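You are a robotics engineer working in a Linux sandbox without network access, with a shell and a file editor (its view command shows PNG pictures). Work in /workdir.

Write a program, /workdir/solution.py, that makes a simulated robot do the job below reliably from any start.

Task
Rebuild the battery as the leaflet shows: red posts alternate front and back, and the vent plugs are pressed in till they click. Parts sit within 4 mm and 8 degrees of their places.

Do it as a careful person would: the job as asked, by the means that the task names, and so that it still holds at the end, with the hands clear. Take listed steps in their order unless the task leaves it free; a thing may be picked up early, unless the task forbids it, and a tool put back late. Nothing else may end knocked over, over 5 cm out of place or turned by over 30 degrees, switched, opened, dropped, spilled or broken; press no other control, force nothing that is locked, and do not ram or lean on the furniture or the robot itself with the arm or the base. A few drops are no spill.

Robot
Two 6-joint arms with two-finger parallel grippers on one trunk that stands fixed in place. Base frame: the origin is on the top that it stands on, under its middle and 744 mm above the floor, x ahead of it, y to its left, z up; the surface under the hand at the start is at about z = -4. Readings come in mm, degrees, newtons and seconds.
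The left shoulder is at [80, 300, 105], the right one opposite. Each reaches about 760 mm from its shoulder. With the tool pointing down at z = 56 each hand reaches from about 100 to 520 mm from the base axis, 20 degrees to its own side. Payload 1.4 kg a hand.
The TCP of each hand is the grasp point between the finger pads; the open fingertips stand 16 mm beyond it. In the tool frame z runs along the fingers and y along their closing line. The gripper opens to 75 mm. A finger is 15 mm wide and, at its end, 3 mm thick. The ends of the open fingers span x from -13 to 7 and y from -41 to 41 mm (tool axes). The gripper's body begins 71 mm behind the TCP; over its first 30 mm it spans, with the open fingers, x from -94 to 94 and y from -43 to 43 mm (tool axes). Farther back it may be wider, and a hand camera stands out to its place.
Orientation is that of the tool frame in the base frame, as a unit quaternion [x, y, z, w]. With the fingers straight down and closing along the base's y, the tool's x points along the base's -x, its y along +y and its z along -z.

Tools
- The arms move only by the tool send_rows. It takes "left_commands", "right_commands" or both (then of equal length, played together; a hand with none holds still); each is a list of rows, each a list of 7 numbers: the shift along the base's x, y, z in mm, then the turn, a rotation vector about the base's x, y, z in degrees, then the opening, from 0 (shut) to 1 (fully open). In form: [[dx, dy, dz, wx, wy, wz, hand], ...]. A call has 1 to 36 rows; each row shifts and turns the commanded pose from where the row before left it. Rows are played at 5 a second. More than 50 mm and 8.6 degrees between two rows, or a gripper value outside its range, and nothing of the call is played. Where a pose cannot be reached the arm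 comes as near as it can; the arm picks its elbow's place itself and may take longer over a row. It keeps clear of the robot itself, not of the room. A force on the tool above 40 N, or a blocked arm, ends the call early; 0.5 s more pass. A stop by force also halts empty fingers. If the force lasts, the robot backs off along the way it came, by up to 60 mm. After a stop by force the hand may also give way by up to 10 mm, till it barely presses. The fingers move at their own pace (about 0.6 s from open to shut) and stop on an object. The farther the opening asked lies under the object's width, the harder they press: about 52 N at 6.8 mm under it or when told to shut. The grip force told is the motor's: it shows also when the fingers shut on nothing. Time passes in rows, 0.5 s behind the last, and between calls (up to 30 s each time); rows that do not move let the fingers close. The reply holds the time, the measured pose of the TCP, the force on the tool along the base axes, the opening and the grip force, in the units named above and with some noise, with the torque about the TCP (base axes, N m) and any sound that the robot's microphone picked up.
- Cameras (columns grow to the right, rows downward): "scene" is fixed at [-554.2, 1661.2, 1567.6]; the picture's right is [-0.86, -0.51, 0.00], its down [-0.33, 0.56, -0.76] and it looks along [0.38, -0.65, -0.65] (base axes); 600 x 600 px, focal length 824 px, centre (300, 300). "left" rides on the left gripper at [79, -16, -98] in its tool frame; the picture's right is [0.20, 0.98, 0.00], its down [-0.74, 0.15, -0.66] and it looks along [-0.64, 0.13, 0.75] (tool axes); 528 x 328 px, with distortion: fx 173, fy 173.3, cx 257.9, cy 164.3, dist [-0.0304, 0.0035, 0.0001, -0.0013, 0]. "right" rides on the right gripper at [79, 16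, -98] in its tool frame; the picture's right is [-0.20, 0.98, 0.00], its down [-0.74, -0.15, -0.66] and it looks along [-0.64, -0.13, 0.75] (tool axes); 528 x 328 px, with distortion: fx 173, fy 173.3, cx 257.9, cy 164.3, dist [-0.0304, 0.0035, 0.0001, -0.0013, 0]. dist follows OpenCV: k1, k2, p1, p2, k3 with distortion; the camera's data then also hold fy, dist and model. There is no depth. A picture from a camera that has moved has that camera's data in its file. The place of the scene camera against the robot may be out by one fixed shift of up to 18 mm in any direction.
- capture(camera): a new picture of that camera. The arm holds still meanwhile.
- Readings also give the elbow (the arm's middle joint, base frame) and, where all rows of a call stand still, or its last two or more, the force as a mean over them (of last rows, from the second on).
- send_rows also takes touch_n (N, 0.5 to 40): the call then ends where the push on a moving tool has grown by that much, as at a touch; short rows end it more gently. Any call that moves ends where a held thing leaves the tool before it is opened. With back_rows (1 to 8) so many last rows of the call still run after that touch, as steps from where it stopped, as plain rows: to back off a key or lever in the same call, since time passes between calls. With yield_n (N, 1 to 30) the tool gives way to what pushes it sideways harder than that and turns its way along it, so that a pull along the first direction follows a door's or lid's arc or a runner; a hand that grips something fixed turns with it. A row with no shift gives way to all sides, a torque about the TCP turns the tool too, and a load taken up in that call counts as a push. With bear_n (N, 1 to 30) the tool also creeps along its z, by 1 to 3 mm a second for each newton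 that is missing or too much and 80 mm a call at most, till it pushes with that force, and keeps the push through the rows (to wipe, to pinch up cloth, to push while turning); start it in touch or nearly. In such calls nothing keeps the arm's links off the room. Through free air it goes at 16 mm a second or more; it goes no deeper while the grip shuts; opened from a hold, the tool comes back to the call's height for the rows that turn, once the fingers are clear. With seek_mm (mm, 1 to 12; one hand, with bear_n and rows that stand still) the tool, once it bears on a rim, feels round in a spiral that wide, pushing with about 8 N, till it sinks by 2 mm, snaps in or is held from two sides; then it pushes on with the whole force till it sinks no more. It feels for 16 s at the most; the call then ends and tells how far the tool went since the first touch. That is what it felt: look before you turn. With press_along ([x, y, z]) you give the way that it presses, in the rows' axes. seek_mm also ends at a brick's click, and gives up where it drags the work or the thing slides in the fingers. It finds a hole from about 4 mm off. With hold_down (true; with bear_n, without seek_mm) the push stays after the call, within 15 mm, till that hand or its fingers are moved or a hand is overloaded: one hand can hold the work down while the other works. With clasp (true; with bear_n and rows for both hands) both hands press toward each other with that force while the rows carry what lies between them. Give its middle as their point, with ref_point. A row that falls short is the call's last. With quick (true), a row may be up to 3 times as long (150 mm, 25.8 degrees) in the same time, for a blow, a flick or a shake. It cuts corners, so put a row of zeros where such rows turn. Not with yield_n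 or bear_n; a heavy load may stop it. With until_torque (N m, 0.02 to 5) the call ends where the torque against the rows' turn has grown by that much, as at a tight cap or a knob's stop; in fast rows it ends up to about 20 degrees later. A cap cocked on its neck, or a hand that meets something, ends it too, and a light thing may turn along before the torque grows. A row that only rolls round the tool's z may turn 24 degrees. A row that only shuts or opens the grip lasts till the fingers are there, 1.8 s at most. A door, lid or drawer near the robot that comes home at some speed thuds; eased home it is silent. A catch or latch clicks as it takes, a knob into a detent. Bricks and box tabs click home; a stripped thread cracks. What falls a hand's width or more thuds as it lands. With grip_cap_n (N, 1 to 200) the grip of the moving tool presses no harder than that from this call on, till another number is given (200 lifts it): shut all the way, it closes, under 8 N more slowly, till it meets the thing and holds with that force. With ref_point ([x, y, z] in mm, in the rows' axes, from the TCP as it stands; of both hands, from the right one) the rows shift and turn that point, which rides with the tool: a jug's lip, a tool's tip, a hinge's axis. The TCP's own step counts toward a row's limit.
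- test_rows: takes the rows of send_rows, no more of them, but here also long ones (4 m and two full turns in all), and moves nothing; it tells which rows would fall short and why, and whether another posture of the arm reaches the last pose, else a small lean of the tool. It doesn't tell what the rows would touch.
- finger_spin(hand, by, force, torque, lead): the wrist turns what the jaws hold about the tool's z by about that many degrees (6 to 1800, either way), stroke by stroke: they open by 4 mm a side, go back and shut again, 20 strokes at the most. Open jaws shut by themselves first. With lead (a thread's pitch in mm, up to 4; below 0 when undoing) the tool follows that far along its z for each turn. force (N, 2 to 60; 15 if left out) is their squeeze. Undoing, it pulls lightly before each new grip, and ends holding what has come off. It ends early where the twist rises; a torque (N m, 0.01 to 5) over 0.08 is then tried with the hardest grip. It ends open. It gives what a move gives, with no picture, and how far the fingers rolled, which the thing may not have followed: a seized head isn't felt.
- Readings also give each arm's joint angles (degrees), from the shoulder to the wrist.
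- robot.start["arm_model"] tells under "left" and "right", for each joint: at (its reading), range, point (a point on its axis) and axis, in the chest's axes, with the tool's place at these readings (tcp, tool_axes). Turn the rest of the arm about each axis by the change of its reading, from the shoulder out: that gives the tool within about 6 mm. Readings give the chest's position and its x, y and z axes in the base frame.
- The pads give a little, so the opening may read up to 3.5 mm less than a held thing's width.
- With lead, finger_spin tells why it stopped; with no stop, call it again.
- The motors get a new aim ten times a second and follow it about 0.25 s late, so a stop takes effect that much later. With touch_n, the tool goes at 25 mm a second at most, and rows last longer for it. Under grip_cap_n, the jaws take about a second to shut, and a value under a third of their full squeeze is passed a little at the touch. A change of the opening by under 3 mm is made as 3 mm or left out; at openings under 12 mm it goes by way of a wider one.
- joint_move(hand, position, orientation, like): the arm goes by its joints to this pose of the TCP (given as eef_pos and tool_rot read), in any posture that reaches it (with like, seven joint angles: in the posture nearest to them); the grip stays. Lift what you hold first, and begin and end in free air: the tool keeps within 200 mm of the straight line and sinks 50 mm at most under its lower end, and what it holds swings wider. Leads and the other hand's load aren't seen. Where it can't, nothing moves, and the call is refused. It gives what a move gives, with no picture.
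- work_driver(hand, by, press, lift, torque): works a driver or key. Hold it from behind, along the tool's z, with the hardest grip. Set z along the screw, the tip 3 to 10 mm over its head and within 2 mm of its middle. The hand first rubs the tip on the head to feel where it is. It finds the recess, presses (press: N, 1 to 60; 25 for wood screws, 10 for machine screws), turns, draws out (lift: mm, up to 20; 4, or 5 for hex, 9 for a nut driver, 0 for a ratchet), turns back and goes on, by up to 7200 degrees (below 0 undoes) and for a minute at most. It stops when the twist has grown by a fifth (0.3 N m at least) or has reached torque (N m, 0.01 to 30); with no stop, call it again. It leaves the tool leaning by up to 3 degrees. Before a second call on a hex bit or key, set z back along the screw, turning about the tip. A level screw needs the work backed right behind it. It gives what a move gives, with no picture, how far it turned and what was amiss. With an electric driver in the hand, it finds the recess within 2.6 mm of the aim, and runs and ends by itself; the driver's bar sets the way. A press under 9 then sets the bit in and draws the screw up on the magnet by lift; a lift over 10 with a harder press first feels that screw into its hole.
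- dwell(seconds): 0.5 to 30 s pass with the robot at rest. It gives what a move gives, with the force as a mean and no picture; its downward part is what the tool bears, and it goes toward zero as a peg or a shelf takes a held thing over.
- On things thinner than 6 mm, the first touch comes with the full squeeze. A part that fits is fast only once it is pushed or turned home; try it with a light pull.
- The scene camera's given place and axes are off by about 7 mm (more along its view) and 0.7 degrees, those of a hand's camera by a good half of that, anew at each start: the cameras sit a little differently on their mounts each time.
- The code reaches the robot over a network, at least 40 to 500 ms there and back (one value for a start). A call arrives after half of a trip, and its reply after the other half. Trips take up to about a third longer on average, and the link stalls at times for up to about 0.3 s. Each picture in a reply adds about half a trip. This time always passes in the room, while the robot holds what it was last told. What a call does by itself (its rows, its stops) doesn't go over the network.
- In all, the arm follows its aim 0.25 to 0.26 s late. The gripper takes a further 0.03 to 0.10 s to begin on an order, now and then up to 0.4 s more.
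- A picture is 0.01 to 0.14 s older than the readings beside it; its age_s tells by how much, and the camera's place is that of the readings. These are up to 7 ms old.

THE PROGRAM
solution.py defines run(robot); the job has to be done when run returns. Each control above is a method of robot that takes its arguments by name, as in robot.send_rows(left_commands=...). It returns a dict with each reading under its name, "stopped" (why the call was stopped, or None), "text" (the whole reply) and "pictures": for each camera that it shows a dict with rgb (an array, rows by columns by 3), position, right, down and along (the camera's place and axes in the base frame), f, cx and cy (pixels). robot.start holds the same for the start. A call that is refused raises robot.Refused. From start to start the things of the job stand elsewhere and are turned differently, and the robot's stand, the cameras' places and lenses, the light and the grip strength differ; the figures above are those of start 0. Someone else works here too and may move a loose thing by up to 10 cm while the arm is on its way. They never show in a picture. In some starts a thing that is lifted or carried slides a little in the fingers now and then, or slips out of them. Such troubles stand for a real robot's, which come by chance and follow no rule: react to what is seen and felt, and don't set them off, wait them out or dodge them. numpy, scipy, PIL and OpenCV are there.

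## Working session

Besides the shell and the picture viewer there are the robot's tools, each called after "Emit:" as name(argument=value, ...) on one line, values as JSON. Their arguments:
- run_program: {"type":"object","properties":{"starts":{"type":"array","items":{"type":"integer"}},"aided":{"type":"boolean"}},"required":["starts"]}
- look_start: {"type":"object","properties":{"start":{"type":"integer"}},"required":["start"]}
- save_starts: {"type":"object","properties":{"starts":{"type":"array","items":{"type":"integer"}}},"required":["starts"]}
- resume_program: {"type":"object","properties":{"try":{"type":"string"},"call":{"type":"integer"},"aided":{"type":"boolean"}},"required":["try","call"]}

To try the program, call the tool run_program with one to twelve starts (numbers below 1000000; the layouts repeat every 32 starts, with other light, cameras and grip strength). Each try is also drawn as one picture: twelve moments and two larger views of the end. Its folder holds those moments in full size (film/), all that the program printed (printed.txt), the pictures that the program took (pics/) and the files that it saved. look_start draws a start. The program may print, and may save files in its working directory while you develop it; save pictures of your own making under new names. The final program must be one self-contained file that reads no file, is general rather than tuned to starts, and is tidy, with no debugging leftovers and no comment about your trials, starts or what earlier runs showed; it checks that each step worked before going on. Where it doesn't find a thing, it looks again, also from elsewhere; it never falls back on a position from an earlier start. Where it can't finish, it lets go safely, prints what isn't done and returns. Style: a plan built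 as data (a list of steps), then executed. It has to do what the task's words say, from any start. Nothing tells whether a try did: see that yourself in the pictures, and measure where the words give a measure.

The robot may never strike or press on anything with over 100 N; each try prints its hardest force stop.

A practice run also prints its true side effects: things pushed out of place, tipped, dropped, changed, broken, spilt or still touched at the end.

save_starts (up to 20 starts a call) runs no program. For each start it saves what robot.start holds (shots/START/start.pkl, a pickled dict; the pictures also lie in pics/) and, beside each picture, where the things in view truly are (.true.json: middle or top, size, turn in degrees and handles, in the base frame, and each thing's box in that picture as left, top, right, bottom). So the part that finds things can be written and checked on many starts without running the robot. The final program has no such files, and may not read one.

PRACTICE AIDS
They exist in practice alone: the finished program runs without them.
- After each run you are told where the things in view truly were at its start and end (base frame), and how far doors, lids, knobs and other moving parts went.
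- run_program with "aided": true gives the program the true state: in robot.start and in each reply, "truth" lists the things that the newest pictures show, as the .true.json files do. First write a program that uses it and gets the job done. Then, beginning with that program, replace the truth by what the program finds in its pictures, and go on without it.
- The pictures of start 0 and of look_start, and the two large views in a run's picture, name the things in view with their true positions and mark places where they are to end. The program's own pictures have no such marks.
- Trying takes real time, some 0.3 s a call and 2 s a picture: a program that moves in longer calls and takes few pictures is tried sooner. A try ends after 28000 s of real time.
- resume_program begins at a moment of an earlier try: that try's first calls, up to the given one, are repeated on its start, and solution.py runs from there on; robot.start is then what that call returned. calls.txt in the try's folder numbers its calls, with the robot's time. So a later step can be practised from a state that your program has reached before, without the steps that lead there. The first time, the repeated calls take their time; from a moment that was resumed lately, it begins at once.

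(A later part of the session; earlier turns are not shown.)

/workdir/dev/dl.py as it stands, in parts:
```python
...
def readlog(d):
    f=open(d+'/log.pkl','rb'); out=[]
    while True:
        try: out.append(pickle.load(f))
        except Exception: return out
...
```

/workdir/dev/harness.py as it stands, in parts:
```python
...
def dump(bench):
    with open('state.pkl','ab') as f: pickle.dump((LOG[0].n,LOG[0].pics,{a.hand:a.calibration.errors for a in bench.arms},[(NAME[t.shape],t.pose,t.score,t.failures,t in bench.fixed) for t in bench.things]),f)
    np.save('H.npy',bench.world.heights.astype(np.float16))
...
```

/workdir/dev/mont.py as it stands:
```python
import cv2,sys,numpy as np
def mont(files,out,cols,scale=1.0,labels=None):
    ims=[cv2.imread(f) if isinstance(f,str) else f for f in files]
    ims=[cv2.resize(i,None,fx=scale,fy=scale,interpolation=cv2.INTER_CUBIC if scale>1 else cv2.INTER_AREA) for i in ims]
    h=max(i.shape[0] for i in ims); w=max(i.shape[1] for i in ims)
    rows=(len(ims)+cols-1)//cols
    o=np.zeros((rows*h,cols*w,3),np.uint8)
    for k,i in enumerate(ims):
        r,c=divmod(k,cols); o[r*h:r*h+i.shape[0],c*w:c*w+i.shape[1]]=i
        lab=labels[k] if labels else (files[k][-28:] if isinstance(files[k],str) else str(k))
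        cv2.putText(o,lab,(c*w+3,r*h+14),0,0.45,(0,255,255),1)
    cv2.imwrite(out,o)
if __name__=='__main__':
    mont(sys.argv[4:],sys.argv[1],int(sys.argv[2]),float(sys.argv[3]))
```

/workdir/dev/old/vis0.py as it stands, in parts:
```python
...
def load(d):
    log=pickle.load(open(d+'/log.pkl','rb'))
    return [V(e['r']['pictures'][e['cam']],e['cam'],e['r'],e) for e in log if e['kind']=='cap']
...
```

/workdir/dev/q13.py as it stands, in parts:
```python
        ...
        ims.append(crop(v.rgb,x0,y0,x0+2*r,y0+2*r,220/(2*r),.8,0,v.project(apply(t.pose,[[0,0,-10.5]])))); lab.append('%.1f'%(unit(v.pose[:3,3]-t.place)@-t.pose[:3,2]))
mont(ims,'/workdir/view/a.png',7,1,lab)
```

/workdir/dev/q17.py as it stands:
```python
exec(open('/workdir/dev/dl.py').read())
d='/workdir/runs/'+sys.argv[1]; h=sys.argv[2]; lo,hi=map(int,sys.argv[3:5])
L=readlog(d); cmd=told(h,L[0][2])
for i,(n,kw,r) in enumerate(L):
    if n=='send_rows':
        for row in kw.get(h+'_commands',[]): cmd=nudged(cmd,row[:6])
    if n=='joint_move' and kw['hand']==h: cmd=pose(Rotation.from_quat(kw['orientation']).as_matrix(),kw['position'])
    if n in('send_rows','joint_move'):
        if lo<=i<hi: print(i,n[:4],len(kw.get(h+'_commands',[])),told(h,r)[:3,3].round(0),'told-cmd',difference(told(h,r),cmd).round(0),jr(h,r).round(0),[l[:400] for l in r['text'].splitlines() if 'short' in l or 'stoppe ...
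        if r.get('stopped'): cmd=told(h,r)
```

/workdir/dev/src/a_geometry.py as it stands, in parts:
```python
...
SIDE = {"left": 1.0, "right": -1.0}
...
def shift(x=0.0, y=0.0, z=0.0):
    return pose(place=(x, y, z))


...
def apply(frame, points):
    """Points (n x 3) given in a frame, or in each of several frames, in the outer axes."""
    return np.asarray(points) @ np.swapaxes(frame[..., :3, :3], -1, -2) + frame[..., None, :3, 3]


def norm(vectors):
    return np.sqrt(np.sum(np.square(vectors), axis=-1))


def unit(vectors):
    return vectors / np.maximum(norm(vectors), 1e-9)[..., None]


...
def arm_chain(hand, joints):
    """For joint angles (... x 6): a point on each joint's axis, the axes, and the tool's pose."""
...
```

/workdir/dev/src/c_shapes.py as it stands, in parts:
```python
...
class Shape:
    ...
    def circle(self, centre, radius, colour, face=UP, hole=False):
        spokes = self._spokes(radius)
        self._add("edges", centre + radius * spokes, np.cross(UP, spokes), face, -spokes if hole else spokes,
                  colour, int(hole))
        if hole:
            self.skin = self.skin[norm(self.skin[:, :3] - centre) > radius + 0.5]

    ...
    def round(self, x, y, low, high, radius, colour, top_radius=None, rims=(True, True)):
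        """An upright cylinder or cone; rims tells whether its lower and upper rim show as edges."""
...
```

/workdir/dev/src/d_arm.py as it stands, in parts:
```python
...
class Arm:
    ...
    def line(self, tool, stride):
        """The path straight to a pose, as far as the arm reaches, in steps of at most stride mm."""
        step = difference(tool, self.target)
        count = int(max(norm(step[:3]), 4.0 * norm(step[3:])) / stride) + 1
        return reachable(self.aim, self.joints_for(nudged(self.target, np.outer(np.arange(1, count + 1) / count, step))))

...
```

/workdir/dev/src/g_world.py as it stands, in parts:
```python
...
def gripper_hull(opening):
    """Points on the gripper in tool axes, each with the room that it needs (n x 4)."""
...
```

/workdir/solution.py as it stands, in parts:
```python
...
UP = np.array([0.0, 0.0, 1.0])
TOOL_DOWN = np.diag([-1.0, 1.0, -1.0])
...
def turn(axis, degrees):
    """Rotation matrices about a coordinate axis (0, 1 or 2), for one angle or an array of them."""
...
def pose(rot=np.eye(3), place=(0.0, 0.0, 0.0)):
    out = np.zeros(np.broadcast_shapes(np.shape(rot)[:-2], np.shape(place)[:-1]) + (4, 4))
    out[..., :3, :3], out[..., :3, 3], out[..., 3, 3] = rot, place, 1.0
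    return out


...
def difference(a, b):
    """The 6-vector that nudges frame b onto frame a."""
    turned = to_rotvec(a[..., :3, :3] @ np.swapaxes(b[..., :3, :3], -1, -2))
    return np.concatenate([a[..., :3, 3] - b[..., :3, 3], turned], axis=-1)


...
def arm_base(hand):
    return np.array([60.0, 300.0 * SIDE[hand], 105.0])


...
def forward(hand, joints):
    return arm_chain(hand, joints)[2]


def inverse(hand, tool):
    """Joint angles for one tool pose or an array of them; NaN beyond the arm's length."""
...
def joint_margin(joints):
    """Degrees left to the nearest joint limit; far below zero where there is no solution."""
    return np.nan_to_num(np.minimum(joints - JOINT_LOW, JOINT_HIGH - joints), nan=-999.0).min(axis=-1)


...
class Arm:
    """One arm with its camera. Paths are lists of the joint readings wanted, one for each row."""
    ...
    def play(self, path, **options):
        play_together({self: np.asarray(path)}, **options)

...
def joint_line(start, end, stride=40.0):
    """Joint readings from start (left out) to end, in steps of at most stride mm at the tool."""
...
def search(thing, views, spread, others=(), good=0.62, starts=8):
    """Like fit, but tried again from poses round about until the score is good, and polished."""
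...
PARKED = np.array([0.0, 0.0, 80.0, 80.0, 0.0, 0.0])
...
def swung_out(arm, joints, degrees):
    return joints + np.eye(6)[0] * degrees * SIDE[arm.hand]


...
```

View /workdir/runs/015_start3/film.png

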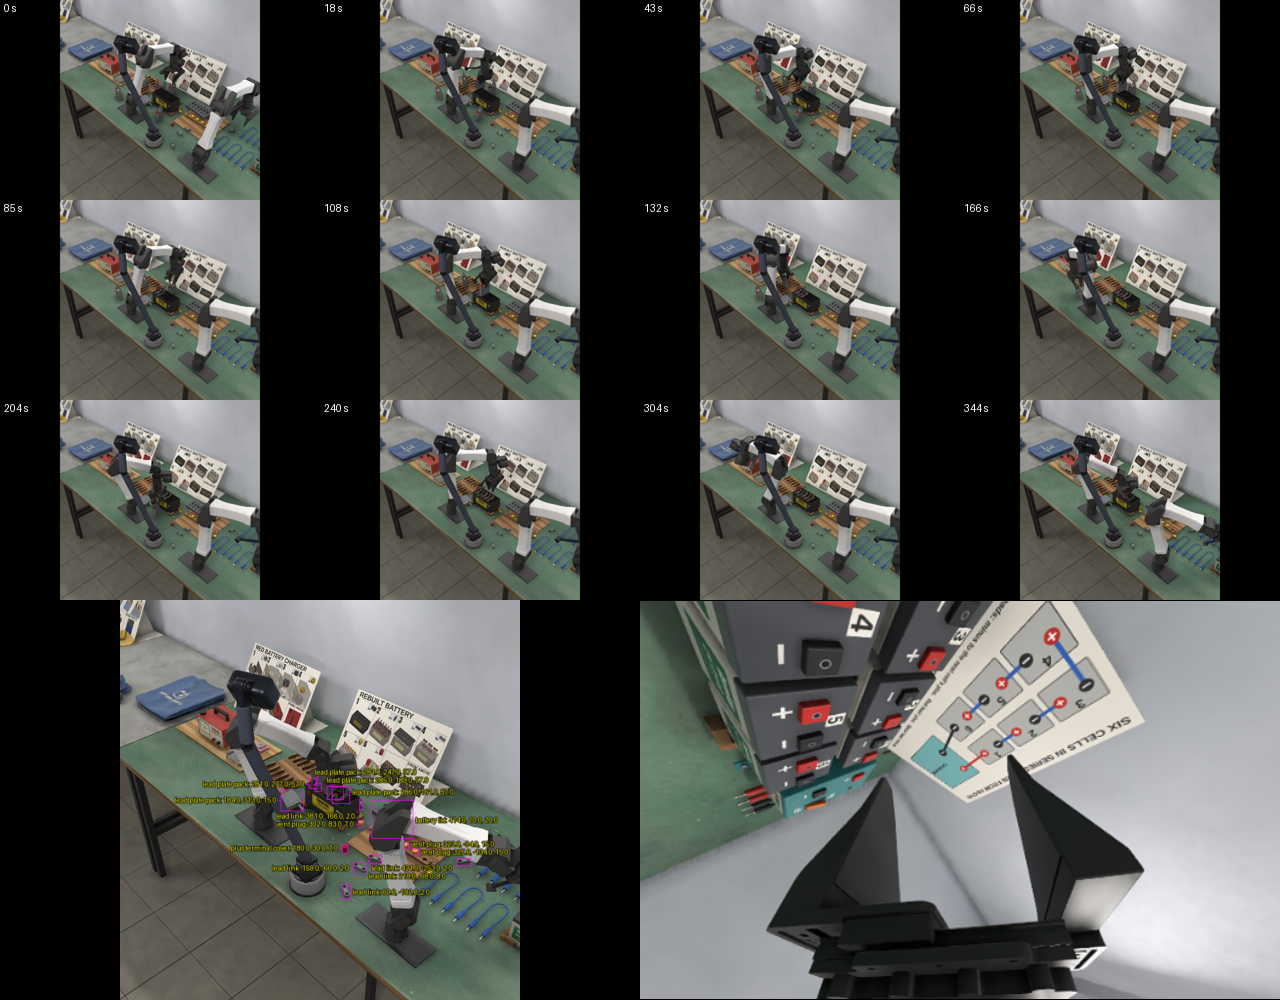

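```bash
cd /workdir/dev; cat > q18.py <<'E'
exec(open('/workdir/dev/dl.py').read())
L=readlog('/workdir/runs/'+sys.argv[1])
for i in map(int,sys.argv[2:]):
    n,kw,r=L[i]; print(i,n,{k:len(v) if isinstance(v,list) else v for k,v in kw.items()},r['clock']-L[i-1][2].get('clock',0),[k for k in r if k not in L[0][2]]); print(r['text'][:1500]); print()
E
python q18.py 015_start3 142 149; python q17.py 015_start3 right 138 168; grep -h TEXT ../runs/01[45]_start{16,0,5}/trace.txt | grep -v "heard" | cut -c1-200
```

```text
142 send_rows {'left_commands': 17} 3.8000000000000114 ['left hand out of reach, approached as far as the arm can', "left joints allow a turn about the tool's z of", 'stops so far']
clock: 317.0
left_eef_pos: [177.1, 280.3, 102.8]
left_tool_rot: [0.781, 0.611, 0.131, -0.003]
left_wrist_force: [2.1, -1.3, 1.2]
left_wrist_torque: [-0.03, 0.0, -0.01]
left_grip_width: 71.8
left_grip_force: 0.0
left_joint angles: [50.2, -36.3, 0.0, 137.7, 78.5, 105.0, -53.7]
left_elbow: [-27.1, 405.0, 317.9]
left hand out of reach, approached as far as the arm can: row 15 (row 15: the arm would meet the robot's body; short by 23.0 mm and 0.0 degrees)
right_eef_pos: [134.2, -576.5, 230.0]
right_tool_rot: [0.599, 0.783, -0.106, 0.131]
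right_wrist_force: [-0.8, 2.7, -1.6]
right_wrist_torque: [0.0, 0.04, 0.01]
right_grip_width: 75.1
right_grip_force: 0.1
right_joint angles: [-74.7, -0.6, 0.0, 80.4, 80.7, 90.4, -0.1]
right_elbow: [65.0, -317.0, 369.0]
left joints allow a turn about the tool's z of: [0.0, 0.0]
chest position: [-0.1, 0.0, 105.0]
chest axes: [[1.0, 0.0, 0.0], [0.0, 1.0, 0.0], [0.0, 0.0, 1.0]]
stops so far: 1

149 send_rows {'left_commands': 32} 1.1999999999999886 ['left hand out of reach, approached as far as the arm can', "left joints allow a turn about the tool's z of", 'stops so far']
clock: 325.3
left_eef_pos: [178.7, 278.6, 146.3]
left_tool_rot: [0.782, 0.61, 0.13, 0.004]
left_wrist_force: [-0.4, 1.6, -2.3]
left_wrist_torque: [-0.05, -0.07, -0.01]
left_grip_width: 71.8
left_grip_force: 0.2
left_joint angles: [50.0, -35.2, 0.0, 127.2, 87.0, 104.9, -54.2]
left_elbow: [-24.9, 401.1, 320.9]
left hand out of reach, approached as far as the arm can: row 1 (row 1: joint 4 at its end (1 is at the shoulder); short by 17.0 mm and 0.0 degrees)
right_eef_pos: [134.2, -576.5, 230.0]
right_tool_rot: [0.599, 0.783, -0.106, 0.131]
right_wrist_force: [-0.4, 2.5, -2.2]
right_wrist_torque: [0.02, 0.03, 0.04]
right_grip_width: 75.1
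right_grip_force: 0.1
right_joint angles: [-74.7, -0.6, 0.0, 80.4, 80.7, 90.4, -0.1]
right_elbow: [65.0, -317.0, 369.0]
left joints allow a turn about the tool's z of: [0.0, -200.0]
chest position: [-0.1, 0.0, 105.0]
chest axes: [[1.0, 0.0, 0.0], [0.0, 1.0, 0.0], [0.0, 0.0, 1.0]]
stops so far: 1

139 send 36 [ 134. -576.  230.] told-cmd [-1.  4. -1.  1.  0.  1.] [-75.  -1.  80.  81.  -0.  -0.] 
140 send 1 [ 134. -576.  230.] told-cmd [-1.  4. -1.  1.  1.  0.] [-75.  -1.  80.  81.  -0.   0.] 
141 send 0 [ 134. -576.  230.] told-cmd [-1.  4. -1.  1.  1.  0.] [-75.  -1.  80.  81.  -0.   0.] 
142 send 0 [ 134. -576.  230.] told-cmd [-1.  4. -1.  1.  1.  0.] [-75.  -1.  80.  81.  -0.   0.] 
144 send 0 [ 134. -576.  230.] told-cmd [-1.  4. -1.  1.  1.  0.] [-75.  -1.  80.  81.  -0.   0.] 
145 send 0 [ 134. -576.  230.] told-cmd [-1.  4. -1.  1.  1.  0.] [-75.  -1.  80.  81.  -0.   0.] 
146 send 0 [ 134. -576.  230.] told-cmd [-1.  4. -1.  1.  1.  0.] [-75.  -1.  80.  81.  -0.   0.] 
147 send 0 [ 134. -576.  230.] told-cmd [-1.  4. -1.  1.  1.  0.] [-75.  -1.  80.  81.  -0.   0.] 
148 send 0 [ 134. -576.  230.] told-cmd [-1.  4. -1.  1.  1.  0.] [-75.  -1.  80.  81.  -0.   0.] 
149 send 0 [ 134. -576.  230.] told-cmd [-1.  4. -1.  1.  1.  0.] [-75.  -1.  80.  81.  -0.   0.] 
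150 send 18 [ 171. -565.  230.] told-cmd [  63. -503.  -72.  -51.  -11.  -23.] [-69.  -0.  80.  81.   1.  -6.] 
152 send 20 [ 271. -607.  233.] told-cmd [  80. -106.  -69.  -22.   52.   78.] [-55.  20.  55.  88. -12. -44.] 
154 send 5 [ 186. -644.  224.] told-cmd [  83. -108.  -78.   -1.   56.   79.] [-69.  19.  59.  88. -14. -51.] 
156 send 6 [ 186. -644.  224.] told-cmd [-23.  43. -97.  -9.  54.  57.] [-69.  19.  59.  88. -14. -51.] 
158 send 6 [ 274. -597.  223.] told-cmd [-76.   0. -99. -25.  47.  48.] [-53.  18.  60.  88. -14. -54.] 
160 send 6 [ 296. -572.  225.] told-cmd [-148. -114.  -97.  -36.   39.   31.] [-48.  17.  61.  88. -14. -54.] 
162 send 6 [ 305. -540.  226.] told-cmd [-171. -246.  -96.  -43.   30.   14.] [-43.  13.  66.  87. -14. -55.] 
164 send 10 [ 298. -465.  227.] told-cmd [ -45. -471.  -95.  -53.    5.  -20.] [-33.   1.  80.  85. -14. -54.] 
167 send 30 [ 326. -550.  187.] told-cmd [-145. -184. -135.  104.  -66. -113.] [-56. -15. 121.  20.  28. -10.] 
25/5 t49 TEXT left hand out of reach, approached as far as the arm can: row 5 (row 5: the arm would meet the robot's body; short by 6.0 mm and 3.0 degrees)
26/5 t50 TEXT left hand out of reach, approached as far as the arm can: row 2 (row 2: the arm would meet the robot's body; short by 6.0 mm and 3.0 degrees)
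272/141 t384 TEXT left hand out of reach, approached as far as the arm can: row 3 (row 3: joint 4 at its end (1 is at the shoulder); short by 7.0 mm and 0.0 degrees)
523/126 t1141 TEXT right hand out of reach, approached as far as the arm can: row 11 (row 11: joint 4 at its end (1 is at the shoulder); short by 9.0 mm and 2.0 degrees)
```

```bash
cd /workdir/dev; cat > x4.py <<'E'
LIMIT=3000
def run(robot):
    rng=np.random.default_rng(int(re.search(r'start(\d+)',os.getcwd()).group(1))); h='left' if 'start16' in os.getcwd() else 'right'
    a=Arm(robot,h); out=[]; t0=time.time()
    o=Arm(robot,'right' if h=='left' else 'left'); o.play(joint_line(o.aim,swung_out(o,PARKED,16.))); o.play(joint_line(o.aim,swung_out(o,PARKED,75.)))
    while len(out)<700 and time.time()-t0<700:
        mast=len(out)%4==3
        c=np.array([-12,0,0.]) if mast else arm_base(h)*[1,1,0]
        p=c+turn(2,rng.uniform(-120,120))[:,0]*rng.uniform(40,170)+UP*rng.uniform(5,330 if mast else 170)
        az=rng.uniform(0,360); R=turn(2,az)@turn(1,rng.uniform(0,55))@turn(2,rng.uniform(0,360))@TOOL_DOWN
        q=inverse(h,pose(R,p))
        if joint_margin(q)<1: continue
        via=q.copy(); via[1:4]=[5,85,70]
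        path=np.vstack([np.linspace(a.aim,via,7)[1:],np.linspace(via,q,31)[1:]]); cm=forward(h,path)
        st=difference(cm,np.concatenate([[a.command],cm[:-1]]))
        try: r=robot.test_rows(**{h+'_commands':np.column_stack([st,np.ones(36)]).tolist()})
        except robot.Refused as e: r={'text':'REFUSED '+str(e)}
        out.append((h,path,r['text']))
        if len(out)<4: print({k:v for k,v in r.items() if k!='pictures'})
    pickle.dump(out,open('tests.pkl','wb')); print(len(out),time.time()-t0)
E
cat src/*.py harness.py x4.py > ../solution.py
```

```text
(no output)
```

Emit:
run_program(starts=[16,3], aided=true)

```text
start 16: the program ran to its end; ended at 136 s after 702 calls; force stops 0; side effects: none; picture: runs/016_start16/film.png
truly, at the start (base frame, mm): lead plate pack middle [415.0, 195.0, 49.0], turned 6.0 degrees; lead plate pack middle [141.0, 158.0, 49.0], turned -174.0 degrees; lead plate pack middle [292.0, 130.0, 57.0], turned -37.0 degrees; lead plate pack middle [382.0, -113.0, 49.0], turned 38.0 degrees; lead plate pack middle [118.0, -131.0, 49.0], turned 20.0 degrees; lead plate pack middle [469.0, 239.0, 49.0], turned 175.0 degrees; battery lid middle [434.0, -348.0, 20.0], turned -83.0 degrees; lead link middle [351.0, -4.0, 0.0], turned -30.0 degrees; lead link middle [450.0, -186.0, 0.0], turned 15.0 degrees; lead link middle [231.0, -260.0, 6.0], turned -6.0 degrees; lead link middle [169.0, -33.0, 0.0], turned -83.0 degrees; lead link middle [137.0, -350.0, 0.0], turned -167.0 degrees; vent plug middle [329.0, -261.0, 13.0], turned 97.0 degrees; vent plug middle [334.0, -300.0, 13.0], turned 97.0 degrees; vent plug middle [339.0, -340.0, 13.0], turned 97.0 degrees; vent plug middle [343.0, -380.0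, 13.0], turned 97.0 degrees
truly, at the end (base frame, mm): lead plate pack middle [415.0, 195.0, 49.0], turned 6.0 degrees; lead plate pack middle [141.0, 158.0, 49.0], turned -174.0 degrees; lead plate pack middle [292.0, 130.0, 57.0], turned -37.0 degrees; lead plate pack middle [382.0, -113.0, 49.0], turned 38.0 degrees; lead plate pack middle [118.0, -131.0, 49.0], turned 20.0 degrees; lead plate pack middle [469.0, 239.0, 49.0], turned 175.0 degrees; battery lid middle [434.0, -348.0, 20.0], turned -83.0 degrees; lead link middle [351.0, -4.0, 0.0], turned -30.0 degrees; lead link middle [450.0, -186.0, 0.0], turned 15.0 degrees; lead link middle [231.0, -260.0, 6.0], turned -6.0 degrees; lead link middle [169.0, -33.0, 0.0], turned -83.0 degrees; lead link middle [137.0, -350.0, 0.0], turned -167.0 degrees; plus terminal cover middle [192.0, -524.0, 5.0], turned 61.0 degrees; vent plug middle [329.0, -261.0, 13.0], turned 97.0 degrees; vent plug middle [334.0, -300.0, 13.0], turned 97.0 degrees; vent plug middle [339.0, -340.0, 13.0], turned 97.0 degrees
': "row 7, 8, 9, 10, 11, 12, 13, 14, 15, 16, 17, 18, 19, 20, 21, 22, 23, 24, 25, 26, 27, 28, 29, 30, 31, 32, 33, 34, 35, 36 (row 7: the arm would meet the robot's body; short by 7.0 mm and 1.0 degrees; another posture of the arm reaches the last pose)", 'truth': [{'name': 'lead plate pack', 'centre': [415.0, 195.0, 49.0], 'size': [24.0, 76.0, 110.0], 'yaw': 6.0, 'tilt': 0, 'foot_top_z': [-6.0, 104.0]}, {'name': 'lead plate pack', 'centre': [141.0, 158.0, 49.0], 'size': [24.0, 76.0, 110.0], 'yaw': -174.0, 'tilt': 0, 'foot_top_z': [-6.0, 104.0]}, {'name': 'lead plate pack', 'centre': [292.0, 130.0, 57.0], 'size': [24.0, 76.0, 110.0], 'yaw': -37.0, 'tilt': 0, 'foot_top_z': [2.0, 112.0]}, {'name': 'lead plate pack',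 'centre': [382.0, -113.0, 49.0], 'size': [24.0, 76.0, 110.0], 'yaw': 38.0, 'tilt': 0, 'foot_top_z': [-6.0, 104.0]}, {'name': 'lead plate pack', 'centre': [118.0, -131.0, 49.0], 'size': [24.0, 76.0, 110.0], 'yaw': 20.0, 'tilt': 0, 'foot_top_z': [-6.0, 104.0]}, {'name': 'lead plate pack', 'centre': [469.0, 239.0, 49.0], 'size': [24.0, 76.0, 110.0], 'yaw': 175.0, 'tilt': 0, 'foot_top_z': [-6.0, 104.0]}, {'name': 'battery lid', 'centre': [434.0, -348.0, 20.0], 'size': [186.0, 93.0, 24.0], 'yaw': -83.0, 'tilt': 0, 'foot_top_z': [8.0, 32.0]}, {'name': 'lead link', 'centre': [351.0, -4.0, 0.0], 'size': [45.0, 16.0, 11.0], 'yaw': -30.0, 'tilt': 0, 'foot_top_z': [-6.0, 5.0]}, {'name': 'lead link', 'centre': [450.0, -186.0, 0.0], 'size': [45.0, 16.0, 11.0], 'yaw': 15.0, 'tilt': 0, 'foot_top_z': [-6.0, 5.0]}, {'name': 'lead link', 'centre': [231.0, -260.0, 6.0], 'size': [45.0, 16.0, 11.0], 'yaw': -6.0, 'tilt': 0, 'foot_top_z': [0.0, 11.0]}, {'name': 'lead link', 'centre': [169.0, -33.0, 0.0], 'size': [45.0, 16.0, 11.0], 'yaw': -83.0, 'tilt': 0, 'foot_top_z': [-6.0, 5.0]}, {'name': 'lead link', 'centre': [137.0, -350.0, 0.0], 'size': [45.0, 16.0, 11.0], 'yaw': -167.0, 'tilt': 0, 'foot_top_z': [-6.0, 5.0]}, {'name': 'vent plug', 'centre': [329.0, -261.0, 13.0], 'size': [18.0, 18.0, 21.0], 'yaw': 97.0, 'tilt': 0, 'foot_top_z': [2.0, 23.0]}, {'name': 'vent plug', 'centre': [334.0, -300.0, 13.0], 'size': [18.0, 18.0, 21.0], 'yaw': 97.0, 'tilt': 0, 'foot_top_z': [2.0, 23.0]}, {'name': 'vent plug', 'centre': [339.0, -340.0, 13.0], 'size': [18.0, 18.0, 21.0], 'yaw': 97.0, 'tilt': 0, 'foot_top_z': [2.0, 23.0]}, {'name': 'vent plug', 'centre': [343.0, -380.0, 13.0], 'size': [18.0, 18.0, 21.0], 'yaw': 97.0, 'tilt': 0, 'foot_top_z': [2.0, 23.0]}]}
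700 201.32249331474304

start 3: the program ran to its end; ended at 261 s after 702 calls; force stops 0; side effects: none; picture: runs/016_start3/film.png
truly, at the start (base frame, mm): lead plate pack middle [184.0, 313.0, 15.0], turned -15.0 degrees; lead plate pack middle [317.0, 473.0, 59.0], turned 162.0 degrees; lead plate pack middle [158.0, 133.0, 51.0], turned -64.0 degrees; lead plate pack middle [409.0, 281.0, 51.0], turned -74.0 degrees; lead plate pack middle [93.0, 490.0, 51.0], turned 169.0 degrees; lead plate pack middle [357.0, 346.0, 55.0], turned -149.0 degrees; battery lid middle [414.0, 10.0, 20.0], turned 83.0 degrees; lead link middle [421.0, -253.0, 2.0], turned 153.0 degrees; lead link middle [159.0, -60.0, 2.0], turned 99.0 degrees; lead link middle [218.0, -68.0, 8.0], turned 112.0 degrees; lead link middle [381.0, 166.0, 2.0], turned -135.0 degrees; lead link middle [60.0, -102.0, 2.0], turned 61.0 degrees; plus terminal cover middle [180.0, 30.0, 7.0], turned -172.0 degrees; vent plug middle [302.0, 83.0, 7.0], turned -117.0 degrees; vent plug middle [320.0, -14.0, 15.0], turned 92.0 degrees; vent plug middle [322.0, -54.0, 15.0], turned 92.0 degrees
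truly, at the end (base frame, mm): lead plate pack middle [184.0, 313.0, 15.0], turned -15.0 degrees; lead plate pack middle [317.0, 473.0, 59.0], turned 162.0 degrees; lead plate pack middle [158.0, 133.0, 51.0], turned -64.0 degrees; lead plate pack middle [409.0, 281.0, 51.0], turned -74.0 degrees; lead plate pack middle [93.0, 490.0, 51.0], turned 169.0 degrees; lead plate pack middle [357.0, 346.0, 55.0], turned -149.0 degrees; battery lid middle [414.0, 10.0, 20.0], turned 83.0 degrees; lead link middle [421.0, -253.0, 2.0], turned 153.0 degrees; lead link middle [159.0, -60.0, 2.0], turned 99.0 degrees; lead link middle [218.0, -68.0, 8.0], turned 112.0 degrees; lead link middle [381.0, 166.0, 2.0], turned -135.0 degrees; lead link middle [60.0, -102.0, 2.0], turned 61.0 degrees; plus terminal cover middle [180.0, 30.0, 7.0], turned -172.0 degrees; vent plug middle [302.0, 83.0, 7.0], turned -117.0 degrees; vent plug middle [320.0, -14.0, 15.0], turned 92.0 degrees; vent plug middle [322.0, -54.0, 15.0], turned 92.0 degrees
: 0, 'foot_top_z': [4.0, 25.0]}, {'name': 'vent plug', 'centre': [322.0, -54.0, 15.0], 'size': [18.0, 18.0, 21.0], 'yaw': 92.0, 'tilt': 0, 'foot_top_z': [4.0, 25.0]}]}
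{'stopped': None, 'text': 'every row is in reach', 'every row is in reach': '', 'truth': [{'name': 'lead plate pack', 'centre': [184.0, 313.0, 15.0], 'size': [24.0, 76.0, 110.0], 'yaw': -15.0, 'tilt': 90, 'foot_top_z': [-4.0, 34.0]}, {'name': 'lead plate pack', 'centre': [317.0, 473.0, 59.0], 'size': [24.0, 76.0, 110.0], 'yaw': 162.0, 'tilt': 0, 'foot_top_z': [4.0, 114.0]}, {'name': 'lead plate pack', 'centre': [158.0, 133.0, 51.0], 'size': [24.0, 76.0, 110.0], 'yaw': -64.0, 'tilt': 0, 'foot_top_z': [-4.0, 106.0]}, {'name': 'lead plate pack', 'centre': [409.0, 281.0, 51.0], 'size': [24.0, 76.0, 110.0], 'yaw': -74.0, 'tilt': 0, 'foot_top_z': [-4.0, 106.0]}, {'name': 'lead plate pack', 'centre': [93.0, 490.0, 51.0], 'size': [24.0, 76.0, 110.0], 'yaw': 169.0, 'tilt': 0, 'foot_top_z': [-4.0, 106.0]}, {'name': 'lead plate pack', 'centre': [357.0, 346.0, 55.0], 'size': [24.0, 76.0, 110.0], 'yaw': -149.0, 'tilt': 8, 'foot_top_z': [-4.0, 115.0]}, {'name': 'battery lid', 'centre': [414.0, 10.0, 20.0], 'size': [186.0, 93.0, 24.0], 'yaw': 83.0, 'tilt': 7, 'foot_top_z': [-3.0, 44.0]}, {'name': 'lead link', 'centre': [421.0, -253.0, 2.0], 'size': [45.0, 16.0, 11.0], 'yaw': 153.0, 'tilt': 0, 'foot_top_z': [-4.0, 7.0]}, {'name': 'lead link', 'centre': [159.0, -60.0, 2.0], 'size': [45.0, 16.0, 11.0], 'yaw': 99.0, 'tilt': 0, 'foot_top_z': [-4.0, 7.0]}, {'name': 'lead link', 'centre': [218.0, -68.0, 8.0], 'size': [45.0, 16.0, 11.0], 'yaw': 112.0, 'tilt': 0, 'foot_top_z': [2.0, 13.0]}, {'name': 'lead link', 'centre': [381.0, 166.0, 2.0], 'size': [45.0, 16.0, 11.0], 'yaw': -135.0, 'tilt': 0, 'foot_top_z': [-4.0, 7.0]}, {'name': 'lead link', 'centre': [60.0, -102.0, 2.0], 'size': [45.0, 16.0, 11.0], 'yaw': 61.0, 'tilt': 0, 'foot_top_z': [-4.0, 7.0]}, {'name': 'plus terminal cover', 'centre':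 [180.0, 30.0, 7.0], 'size': [18.0, 18.0, 22.0], 'yaw': -172.0, 'tilt': 0, 'foot_top_z': [-4.0, 19.0]}, {'name': 'vent plug', 'centre': [302.0, 83.0, 7.0], 'size': [18.0, 18.0, 21.0], 'yaw': -117.0, 'tilt': 0, 'foot_top_z': [-4.0, 17.0]}, {'name': 'vent plug', 'centre': [320.0, -14.0, 15.0], 'size': [18.0, 18.0, 21.0], 'yaw': 92.0, 'tilt': 0, 'foot_top_z': [4.0, 25.0]}, {'name': 'vent plug', 'centre': [322.0, -54.0, 15.0], 'size': [18.0, 18.0, 21.0], 'yaw': 92.0, 'tilt': 0, 'foot_top_z': [4.0, 25.0]}]}
700 277.53522181510925
```

```bash
cd /workdir/dev; cat > q19.py <<'E'
exec(open('/workdir/dev/dl.py').read())
from collections import Counter
D=[]
for s in (16,3):
    for h,path,text in pickle.load(open(f'/workdir/runs/016_start{s}/tests.pkl','rb')):
        m=re.search(r'\(row (\d+): ([^;]*); short by ([\d.]+) mm and ([\d.]+)',text)
        D.append((h,path,int(m[1])-1 if m else 99,m[2] if m else text[:30],float(m[3]) if m else 0,float(m[4]) if m else 0))
if __name__=='__main__' and sys.argv[0].endswith('q19.py'):
    print(Counter(d[3] for d in D))
    import matplotlib; 
E
python q19.py 2>&1 | tail -3; cat > q20.py <<'E'
exec(open('/workdir/dev/q19.py').read())
B=[(h,p[k],p[k-1],s) for h,p,k,why,s,a in D if 'body' in why and k>0]
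hull=gripper_hull(75.)
im=np.full((900,1300,3),255,np.uint8)
for h,q,q0,s in B:
    T=forward(h,q); P=np.vstack([apply(T,hull[:,:3])]); r=hull[:,3]
    db=norm(P[:,:2]-arm_base(h)[:2])-r; dm=norm(P[:,:2]-[-12,0])-r
    near=db.min()<dm.min(); d=db if near else dm; k=np.argmin(d)
    col=(255,0,0) if hull[k,2]>-60 else (0,160,0) if hull[k,0]<10 else (0,0,255)
    cv2.circle(im,(int(150+d[k]*3+650*(not near)),int(880-P[k,2]*1.8)),2,col,-1)
for x in range(-40,160,20):
    for o in (0,650): cv2.putText(im,str(x),(150+3*x+o-8,895),0,.4,(0,0,0)); cv2.line(im,(150+3*x+o,0),(150+3*x+o,880),(220,220,220))
for z in range(0,480,40): cv2.putText(im,str(z),(0,int(880-z*1.8)),0,.4,(0,0,0))
cv2.imwrite('/workdir/view/a.png',im)
E
python q20.py
```

```text
    import matplotlib;
    ^^^^^^^^^^^^^^^^^
ModuleNotFoundError: No module named 'matplotlib'
```

View /workdir/view/a.png

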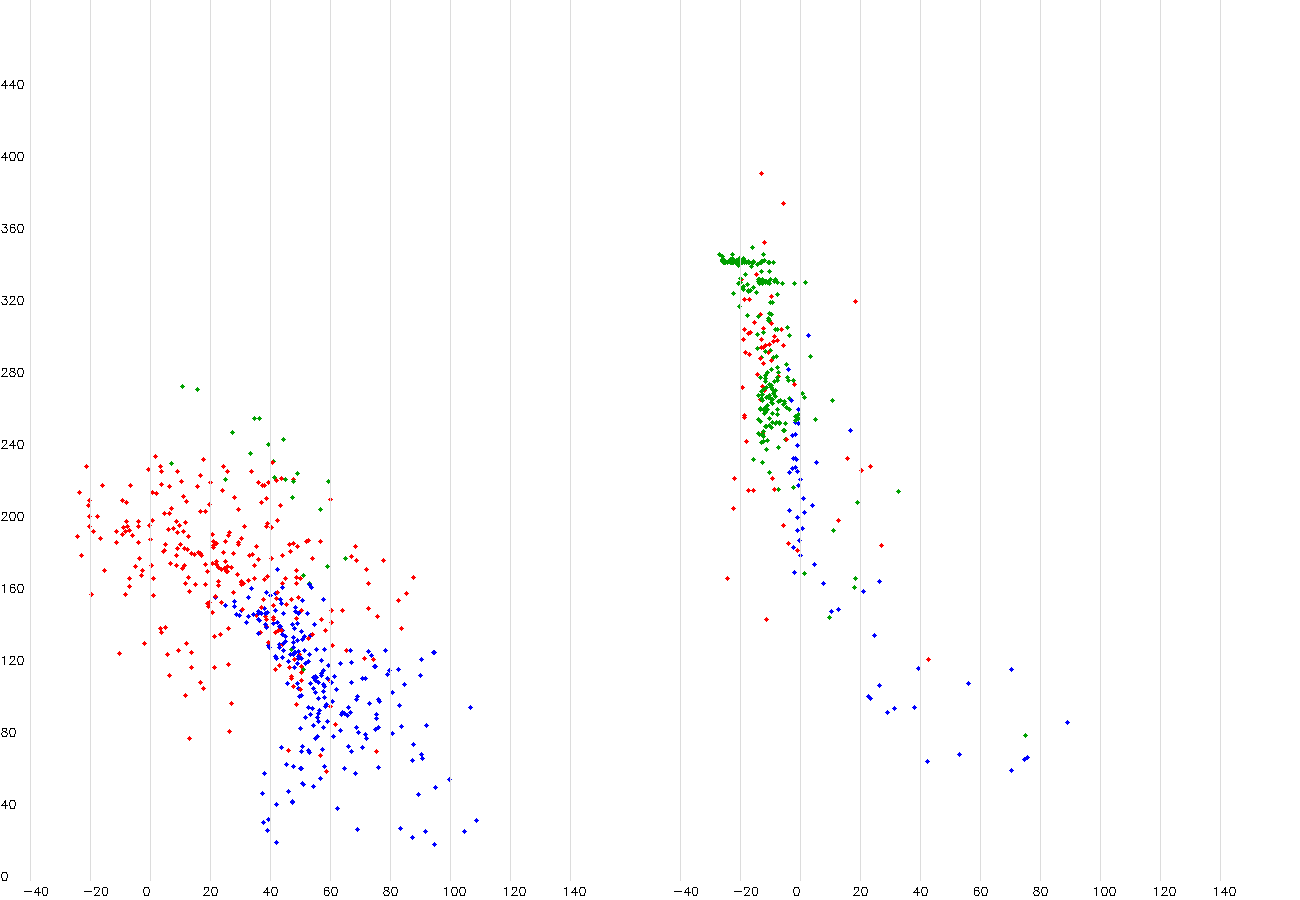

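```bash
cd /workdir/dev; sed -i '/matplotlib/d' q19.py; python q19.py; cat > q21.py <<'E'
exec(open('/workdir/dev/q19.py').read())
from scipy.optimize import least_squares
hull=gripper_hull(75.)
def mastd(h,q):
    P=apply(forward(h,q),hull[:,:3]); return (norm(P[:,:2]-[-12,0])-hull[:,3]).min()
Q=[];Y=[];K=[];H=[]
for h,p,k,why,s,a in D:
    if 'body' in why and k>0 and mastd(h,p[k])>60: Q.append(p[k]);Y.append(-s);K.append(1);H.append(h)
    if k==99: Q.append(p[-1]);Y.append(-5);K.append(0);H.append(h)
Q=np.array(Q);Y=np.array(Y);K=np.array(K);H=np.array(H); print(len(Q),K.sum())
pts,ax,T=arm_chain('left',Q); T=shift(-60,-300,0)@T; pts=pts-[60,300,0]
nt,nb=int(sys.argv[1]),int(sys.argv[2])
def f(x,hard=False):
    t=x[:3*nt].reshape(nt,3); b=x[3*nt:].reshape(nb,2)
    P=apply(T,np.column_stack([t[:,0],0*t[:,0],t[:,1]]))
    C=np.stack([np.broadcast_to(UP*b[0,0],pts[:,0].shape),pts[:,1]+0*b[1,0]]+[pts[:,1]+unit(pts[:,2]-pts[:,1])*b[j,0] for j in range(2,nb)],1)
    d=(norm(P[:,:,None]-C[:,None])-t[:,2,None]-b[:,1]).reshape(len(Q),-1)
    return d if hard else d.min(1)
def res(x):
    e=f(x)-Y; return np.append(np.where(K==1,e,np.minimum(e,0)),[x[3*nt+3]-50])
rng=np.random.default_rng(0); best=None
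for it in range(14):
    x0=np.append(np.column_stack([rng.uniform(-90,80,nt),rng.uniform(-170,0,nt),np.full(nt,35)]),([50,45,0,50,80,45,160,45])[:2*nb])
    r=least_squares(res,x0,loss='soft_l1',f_scale=2,max_nfev=60)
    if best is None or r.cost<best.cost: best=r
x=best.x; print(best.cost,x[:3*nt].reshape(nt,3).round(0),x[3*nt:].round(0)); e=res(x)[:-1]; print(np.percentile(e[K==1],[0,1,5,25,50,75,95,99,100]),e[K==0].min())
print(np.bincount(f(x,True)[K==1].argmin(1),minlength=nt*nb).reshape(nt,nb))
E
python q21.py 4 4 & python q21.py 7 4 > o1; wait; cat o1
```

```text
Counter({"the arm would meet the robot's body": 881, 'every row is in reach': 519})
1045 526
2248.2120633712802 [[ -43.  -54.   58.]
 [ -42. -230.   76.]
 [ 123.  -64.  -30.]
 [ -14. -137.   21.]] [ 85.  74.   0.  50. 196. 101. 236. 169.]
[-11.68  -5.35  -4.12  -1.37   0.9    3.3    8.06  11.32  20.44] -6.542259724498194
[[ 16  18   0   0]
 [  0   1   0 477]
 [ 11   2   0   1]
 [  0   0   0   0]]
1045 526
2271.383964964474 [[ -35.   24.   20.]
 [ -44.  -63.   62.]
 [ -42. -164.    2.]
 [  98.  -76.   -8.]
 [ -77. -176.   24.]
 [ -42. -230.  102.]
 [ -50. -131.   30.]] [ 53.  65. -12.  50.  73.  21. 237. 143.]
[-28.19  -5.62  -4.1   -1.33   0.93   3.29   7.87  12.13  16.14] -6.318533286969341
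[[  1   0   0   0]
 [  4  24   0   0]
 [  0   0   0   0]
 [  4  15   0   0]
 [  0   0   0   0]
 [  0   3   0 475]
 [  0   0   0   0]]
```

```bash
cd /workdir/dev; cat > q22.py <<'E'
exec(open('/workdir/dev/q19.py').read())
hull=gripper_hull(75.)
def mastd(h,q):
    P=apply(forward(h,q),hull[:,:3]); return (norm(P[:,:2]-[-12,0])-hull[:,3]).min()
im=np.full((600,1500,3),255,np.uint8)
for h,p,k,why,s,a in D:
    bad='body' in why
    if bad and (k==0 or mastd(h,p[k])<60): continue
    q=p[k] if bad else p[-1]
    for o,j in enumerate((3,1,4)): cv2.circle(im,(int(250+500*o+q[j]*2.5),int(590-(q[2]-90)*6.5)),2,(0,0,255) if bad else (0,160,0),-1)
for e in range(90,181,10): cv2.putText(im,str(e),(0,int(590-(e-90)*6.5)),0,.4,(0,0,0))
for o in range(3):
    for x in range(-80,81,20): cv2.putText(im,str(x),(int(250+500*o+x*2.5-8),598),0,.4,(0,0,0))
cv2.imwrite('/workdir/view/a.png',im)
E
python q22.py
```

```text
(no output)
```

View /workdir/view/a.png

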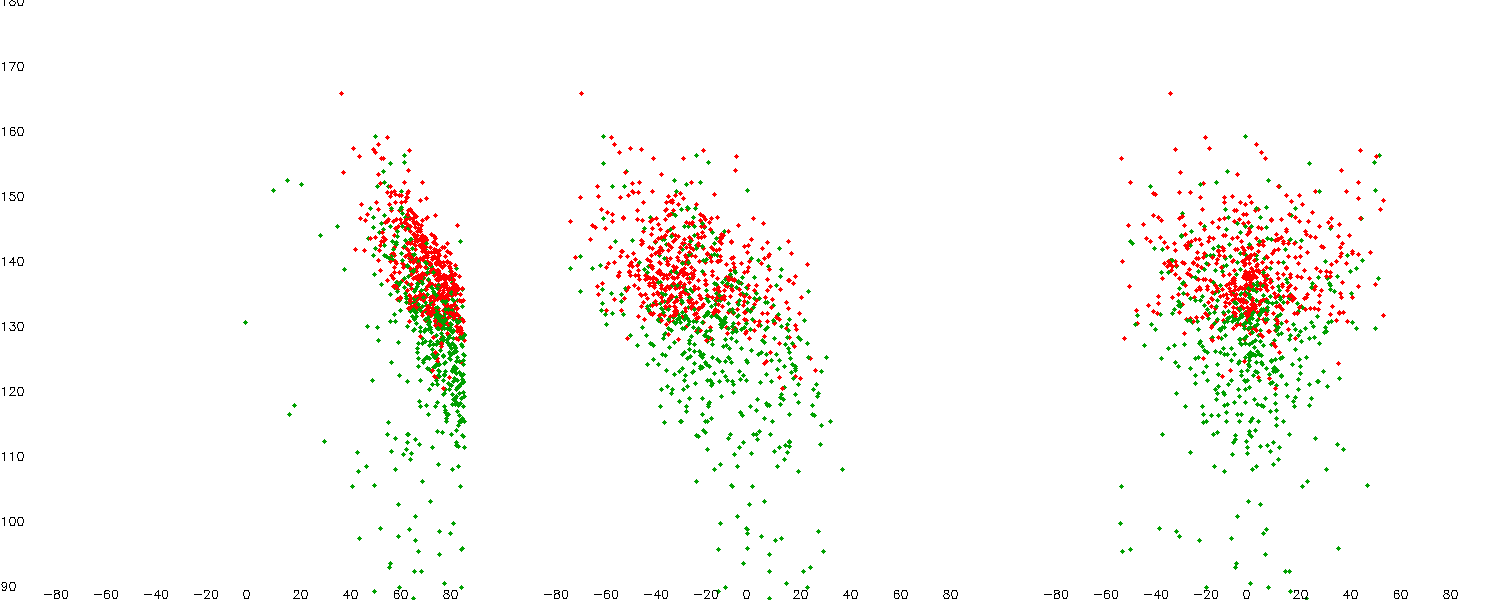

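```bash
cd /workdir/dev; cat > q21.py <<'E'
exec(open('/workdir/dev/q19.py').read())
from scipy.optimize import least_squares
hull=gripper_hull(75.)
def mastd(h,q):
    P=apply(forward(h,q),hull[:,:3]); return (norm(P[:,:2]-[-12,0])-hull[:,3]).min()
Q=[];Y=[];K=[];Q2=[]
for h,p,k,why,s,a in D:
    m=np.array([SIDE[h],1,1,1,SIDE[h],SIDE[h]])
    if 'body' in why and k>6 and mastd(h,p[k])>60: Q.append(p[k]*m);Y.append(-s);K.append(1)
    elif k==99: Q.append(p[-1]*m);Y.append(-5);K.append(0)
Q=np.array(Q);Y=np.array(Y);K=np.array(K); n=len(Q); QQ=np.vstack([Q,Q-[0,0,1,0,0,0]])
pts,ax,T=arm_chain('left',QQ); T=shift(-60,-300,0)@T; pts=pts-[60,300,0]; U=turn(2,QQ[:,0])@turn(1,QQ[:,1])
nt,nb=int(sys.argv[1]),int(sys.argv[2])
def f(x,hard=False):
    t=x[:4*nt].reshape(nt,4); b=x[4*nt:].reshape(nb,3)
    P=apply(T,np.vstack([t[:,:3],t[:,:3]*[1,-1,1]]))
    C=np.stack([np.broadcast_to(UP*b[0,1],pts[:,0].shape)]+[pts[:,1]+U@[b[j,0],0,b[j,1]] for j in range(1,nb)],1)
    d=(norm(P[:,:,None]-C[:,None])-np.tile(t[:,3],2)[:,None]-b[:,2]).reshape(len(QQ),2,-1).min(1)
    return d[:n] if hard else d.min(1)
def res(x):
    d=f(x); slope=np.maximum((d[n:]-d[:n])/4.5,.05); e=(d[:n]/np.minimum(slope,1)-Y)
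    return np.append(np.where(K==1,e,np.minimum(e,0)),0.1*(x-x0))
rng=np.random.default_rng(0); best=None
for it in range(8):
    t=np.array([[-44,0,-70,50],[-85,0,-80,35],[80,10,-100,30],[0,30,0,15],[-44,30,-70,25],[-60,0,-165,35],[-30,40,-30,15]])[:nt]+rng.normal(size=(nt,4))*8
    x0=np.append(t,([0,40,45,0,0,45,0,60,35,0,120,35])[:3*nb])
    r=least_squares(res,x0,loss='soft_l1',f_scale=3,max_nfev=50)
    if best is None or r.cost<best.cost: best=r
x=best.x; print(best.cost,x[:4*nt].reshape(nt,4).round(0),x[4*nt:].round(0)); e=res(x)[:n]; print(np.percentile(e[K==1],[0,1,5,25,50,75,95,99,100]),np.sort(e[K==0])[:10])
print(np.bincount(f(x,True)[K==1].argmin(1),minlength=nt*nb).reshape(nt,nb))
E
python q21.py 4 3 & python q21.py 7 4 > o1; wait; cat o1
```

```text
13430.090043880153 [[ -36.   -0.  -72.   88.]
 [ -86.    0.  -71.   44.]
 [  54.   -0. -122.   55.]
 [  -1.   35.  -21.   34.]] [  0.  37.  71. -38.  17.  69.  -2.  44.  39.]
[-57.74 -39.58 -27.9   -4.83   0.91   7.21  22.69  33.58  41.59] [-67.13 -50.   -41.81 -39.62 -39.58 -33.48 -30.65 -25.05 -24.43 -23.41]
[[ 56  92   3]
 [  0   0   0]
 [  5  36 147]
 [120  67   0]]
13317.372494760064 [[ -54.  -22.  -70.   63.]
 [ -86.   -3.  -93.   36.]
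 [  51.   -0. -124.   56.]
 [  -6.   30.  -36.   45.]
 [ -43.   32.  -61.   52.]
 [ -59.   -7. -171.   63.]
 [ -31.   24.  -35.   20.]] [  0.  45.  73. -37.  -5.  63. -28.  40.  66.  -2. 116.  35.]
[-63.91 -39.99 -27.56  -5.69   0.88   6.1   19.42  35.6   43.23] [-75.4  -55.12 -45.36 -39.01 -38.99 -36.3  -28.9  -22.73 -22.72 -22.37]
[[ 31  15  24   0]
 [  0   0   0   0]
 [  5   6 153  22]
 [150  55  36   0]
 [ 11   9   9   0]
 [  0   0   0   0]
 [  0   0   0   0]]
```

```bash
cd /workdir/dev; cat > q23.py <<'E'
exec(open('/workdir/dev/q19.py').read())
hull=gripper_hull(75.)
def mastd(h,q):
    P=apply(forward(h,q),hull[:,:3]); return (norm(P[:,:2]-[-12,0])-hull[:,3]).min()
B=[(h,p[k]*[SIDE[h],1,1,1,SIDE[h],SIDE[h]],s,a,norm(difference(forward(h,p[k]),forward(h,p[k-1]))[:3])) for h,p,k,why,s,a in D if 'body' in why and k>6 and mastd(h,p[k])>60]
Q=np.array([b[1] for b in B]); print(np.percentile([b[2:] for b in B],[5,50,95],axis=0))
im=np.full((600,1500,3),255,np.uint8)
for (h,*_),q in zip(B,Q):
    e=q[2]+.55*(q[3]-75)
    for o,j in enumerate((5,1,0)): cv2.circle(im,(int(250+500*o+q[j]*1.8),int(590-(e-110)*12)),2,(0,0,255) if abs(q[4])<12 else (255,160,0),-1)
for e in range(110,161,10): cv2.putText(im,str(e),(0,int(590-(e-110)*12)),0,.4,(0,0,0))
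for o in range(3):
    for x in range(-120,121,30): cv2.putText(im,str(x),(int(250+500*o+x*1.8-8),598),0,.4,(0,0,0))
cv2.imwrite('/workdir/view/a.png',im)
E
python q23.py
```

```text
[[ 4.    0.    8.89]
 [ 8.5   1.   10.81]
 [14.    2.   13.4 ]]
```

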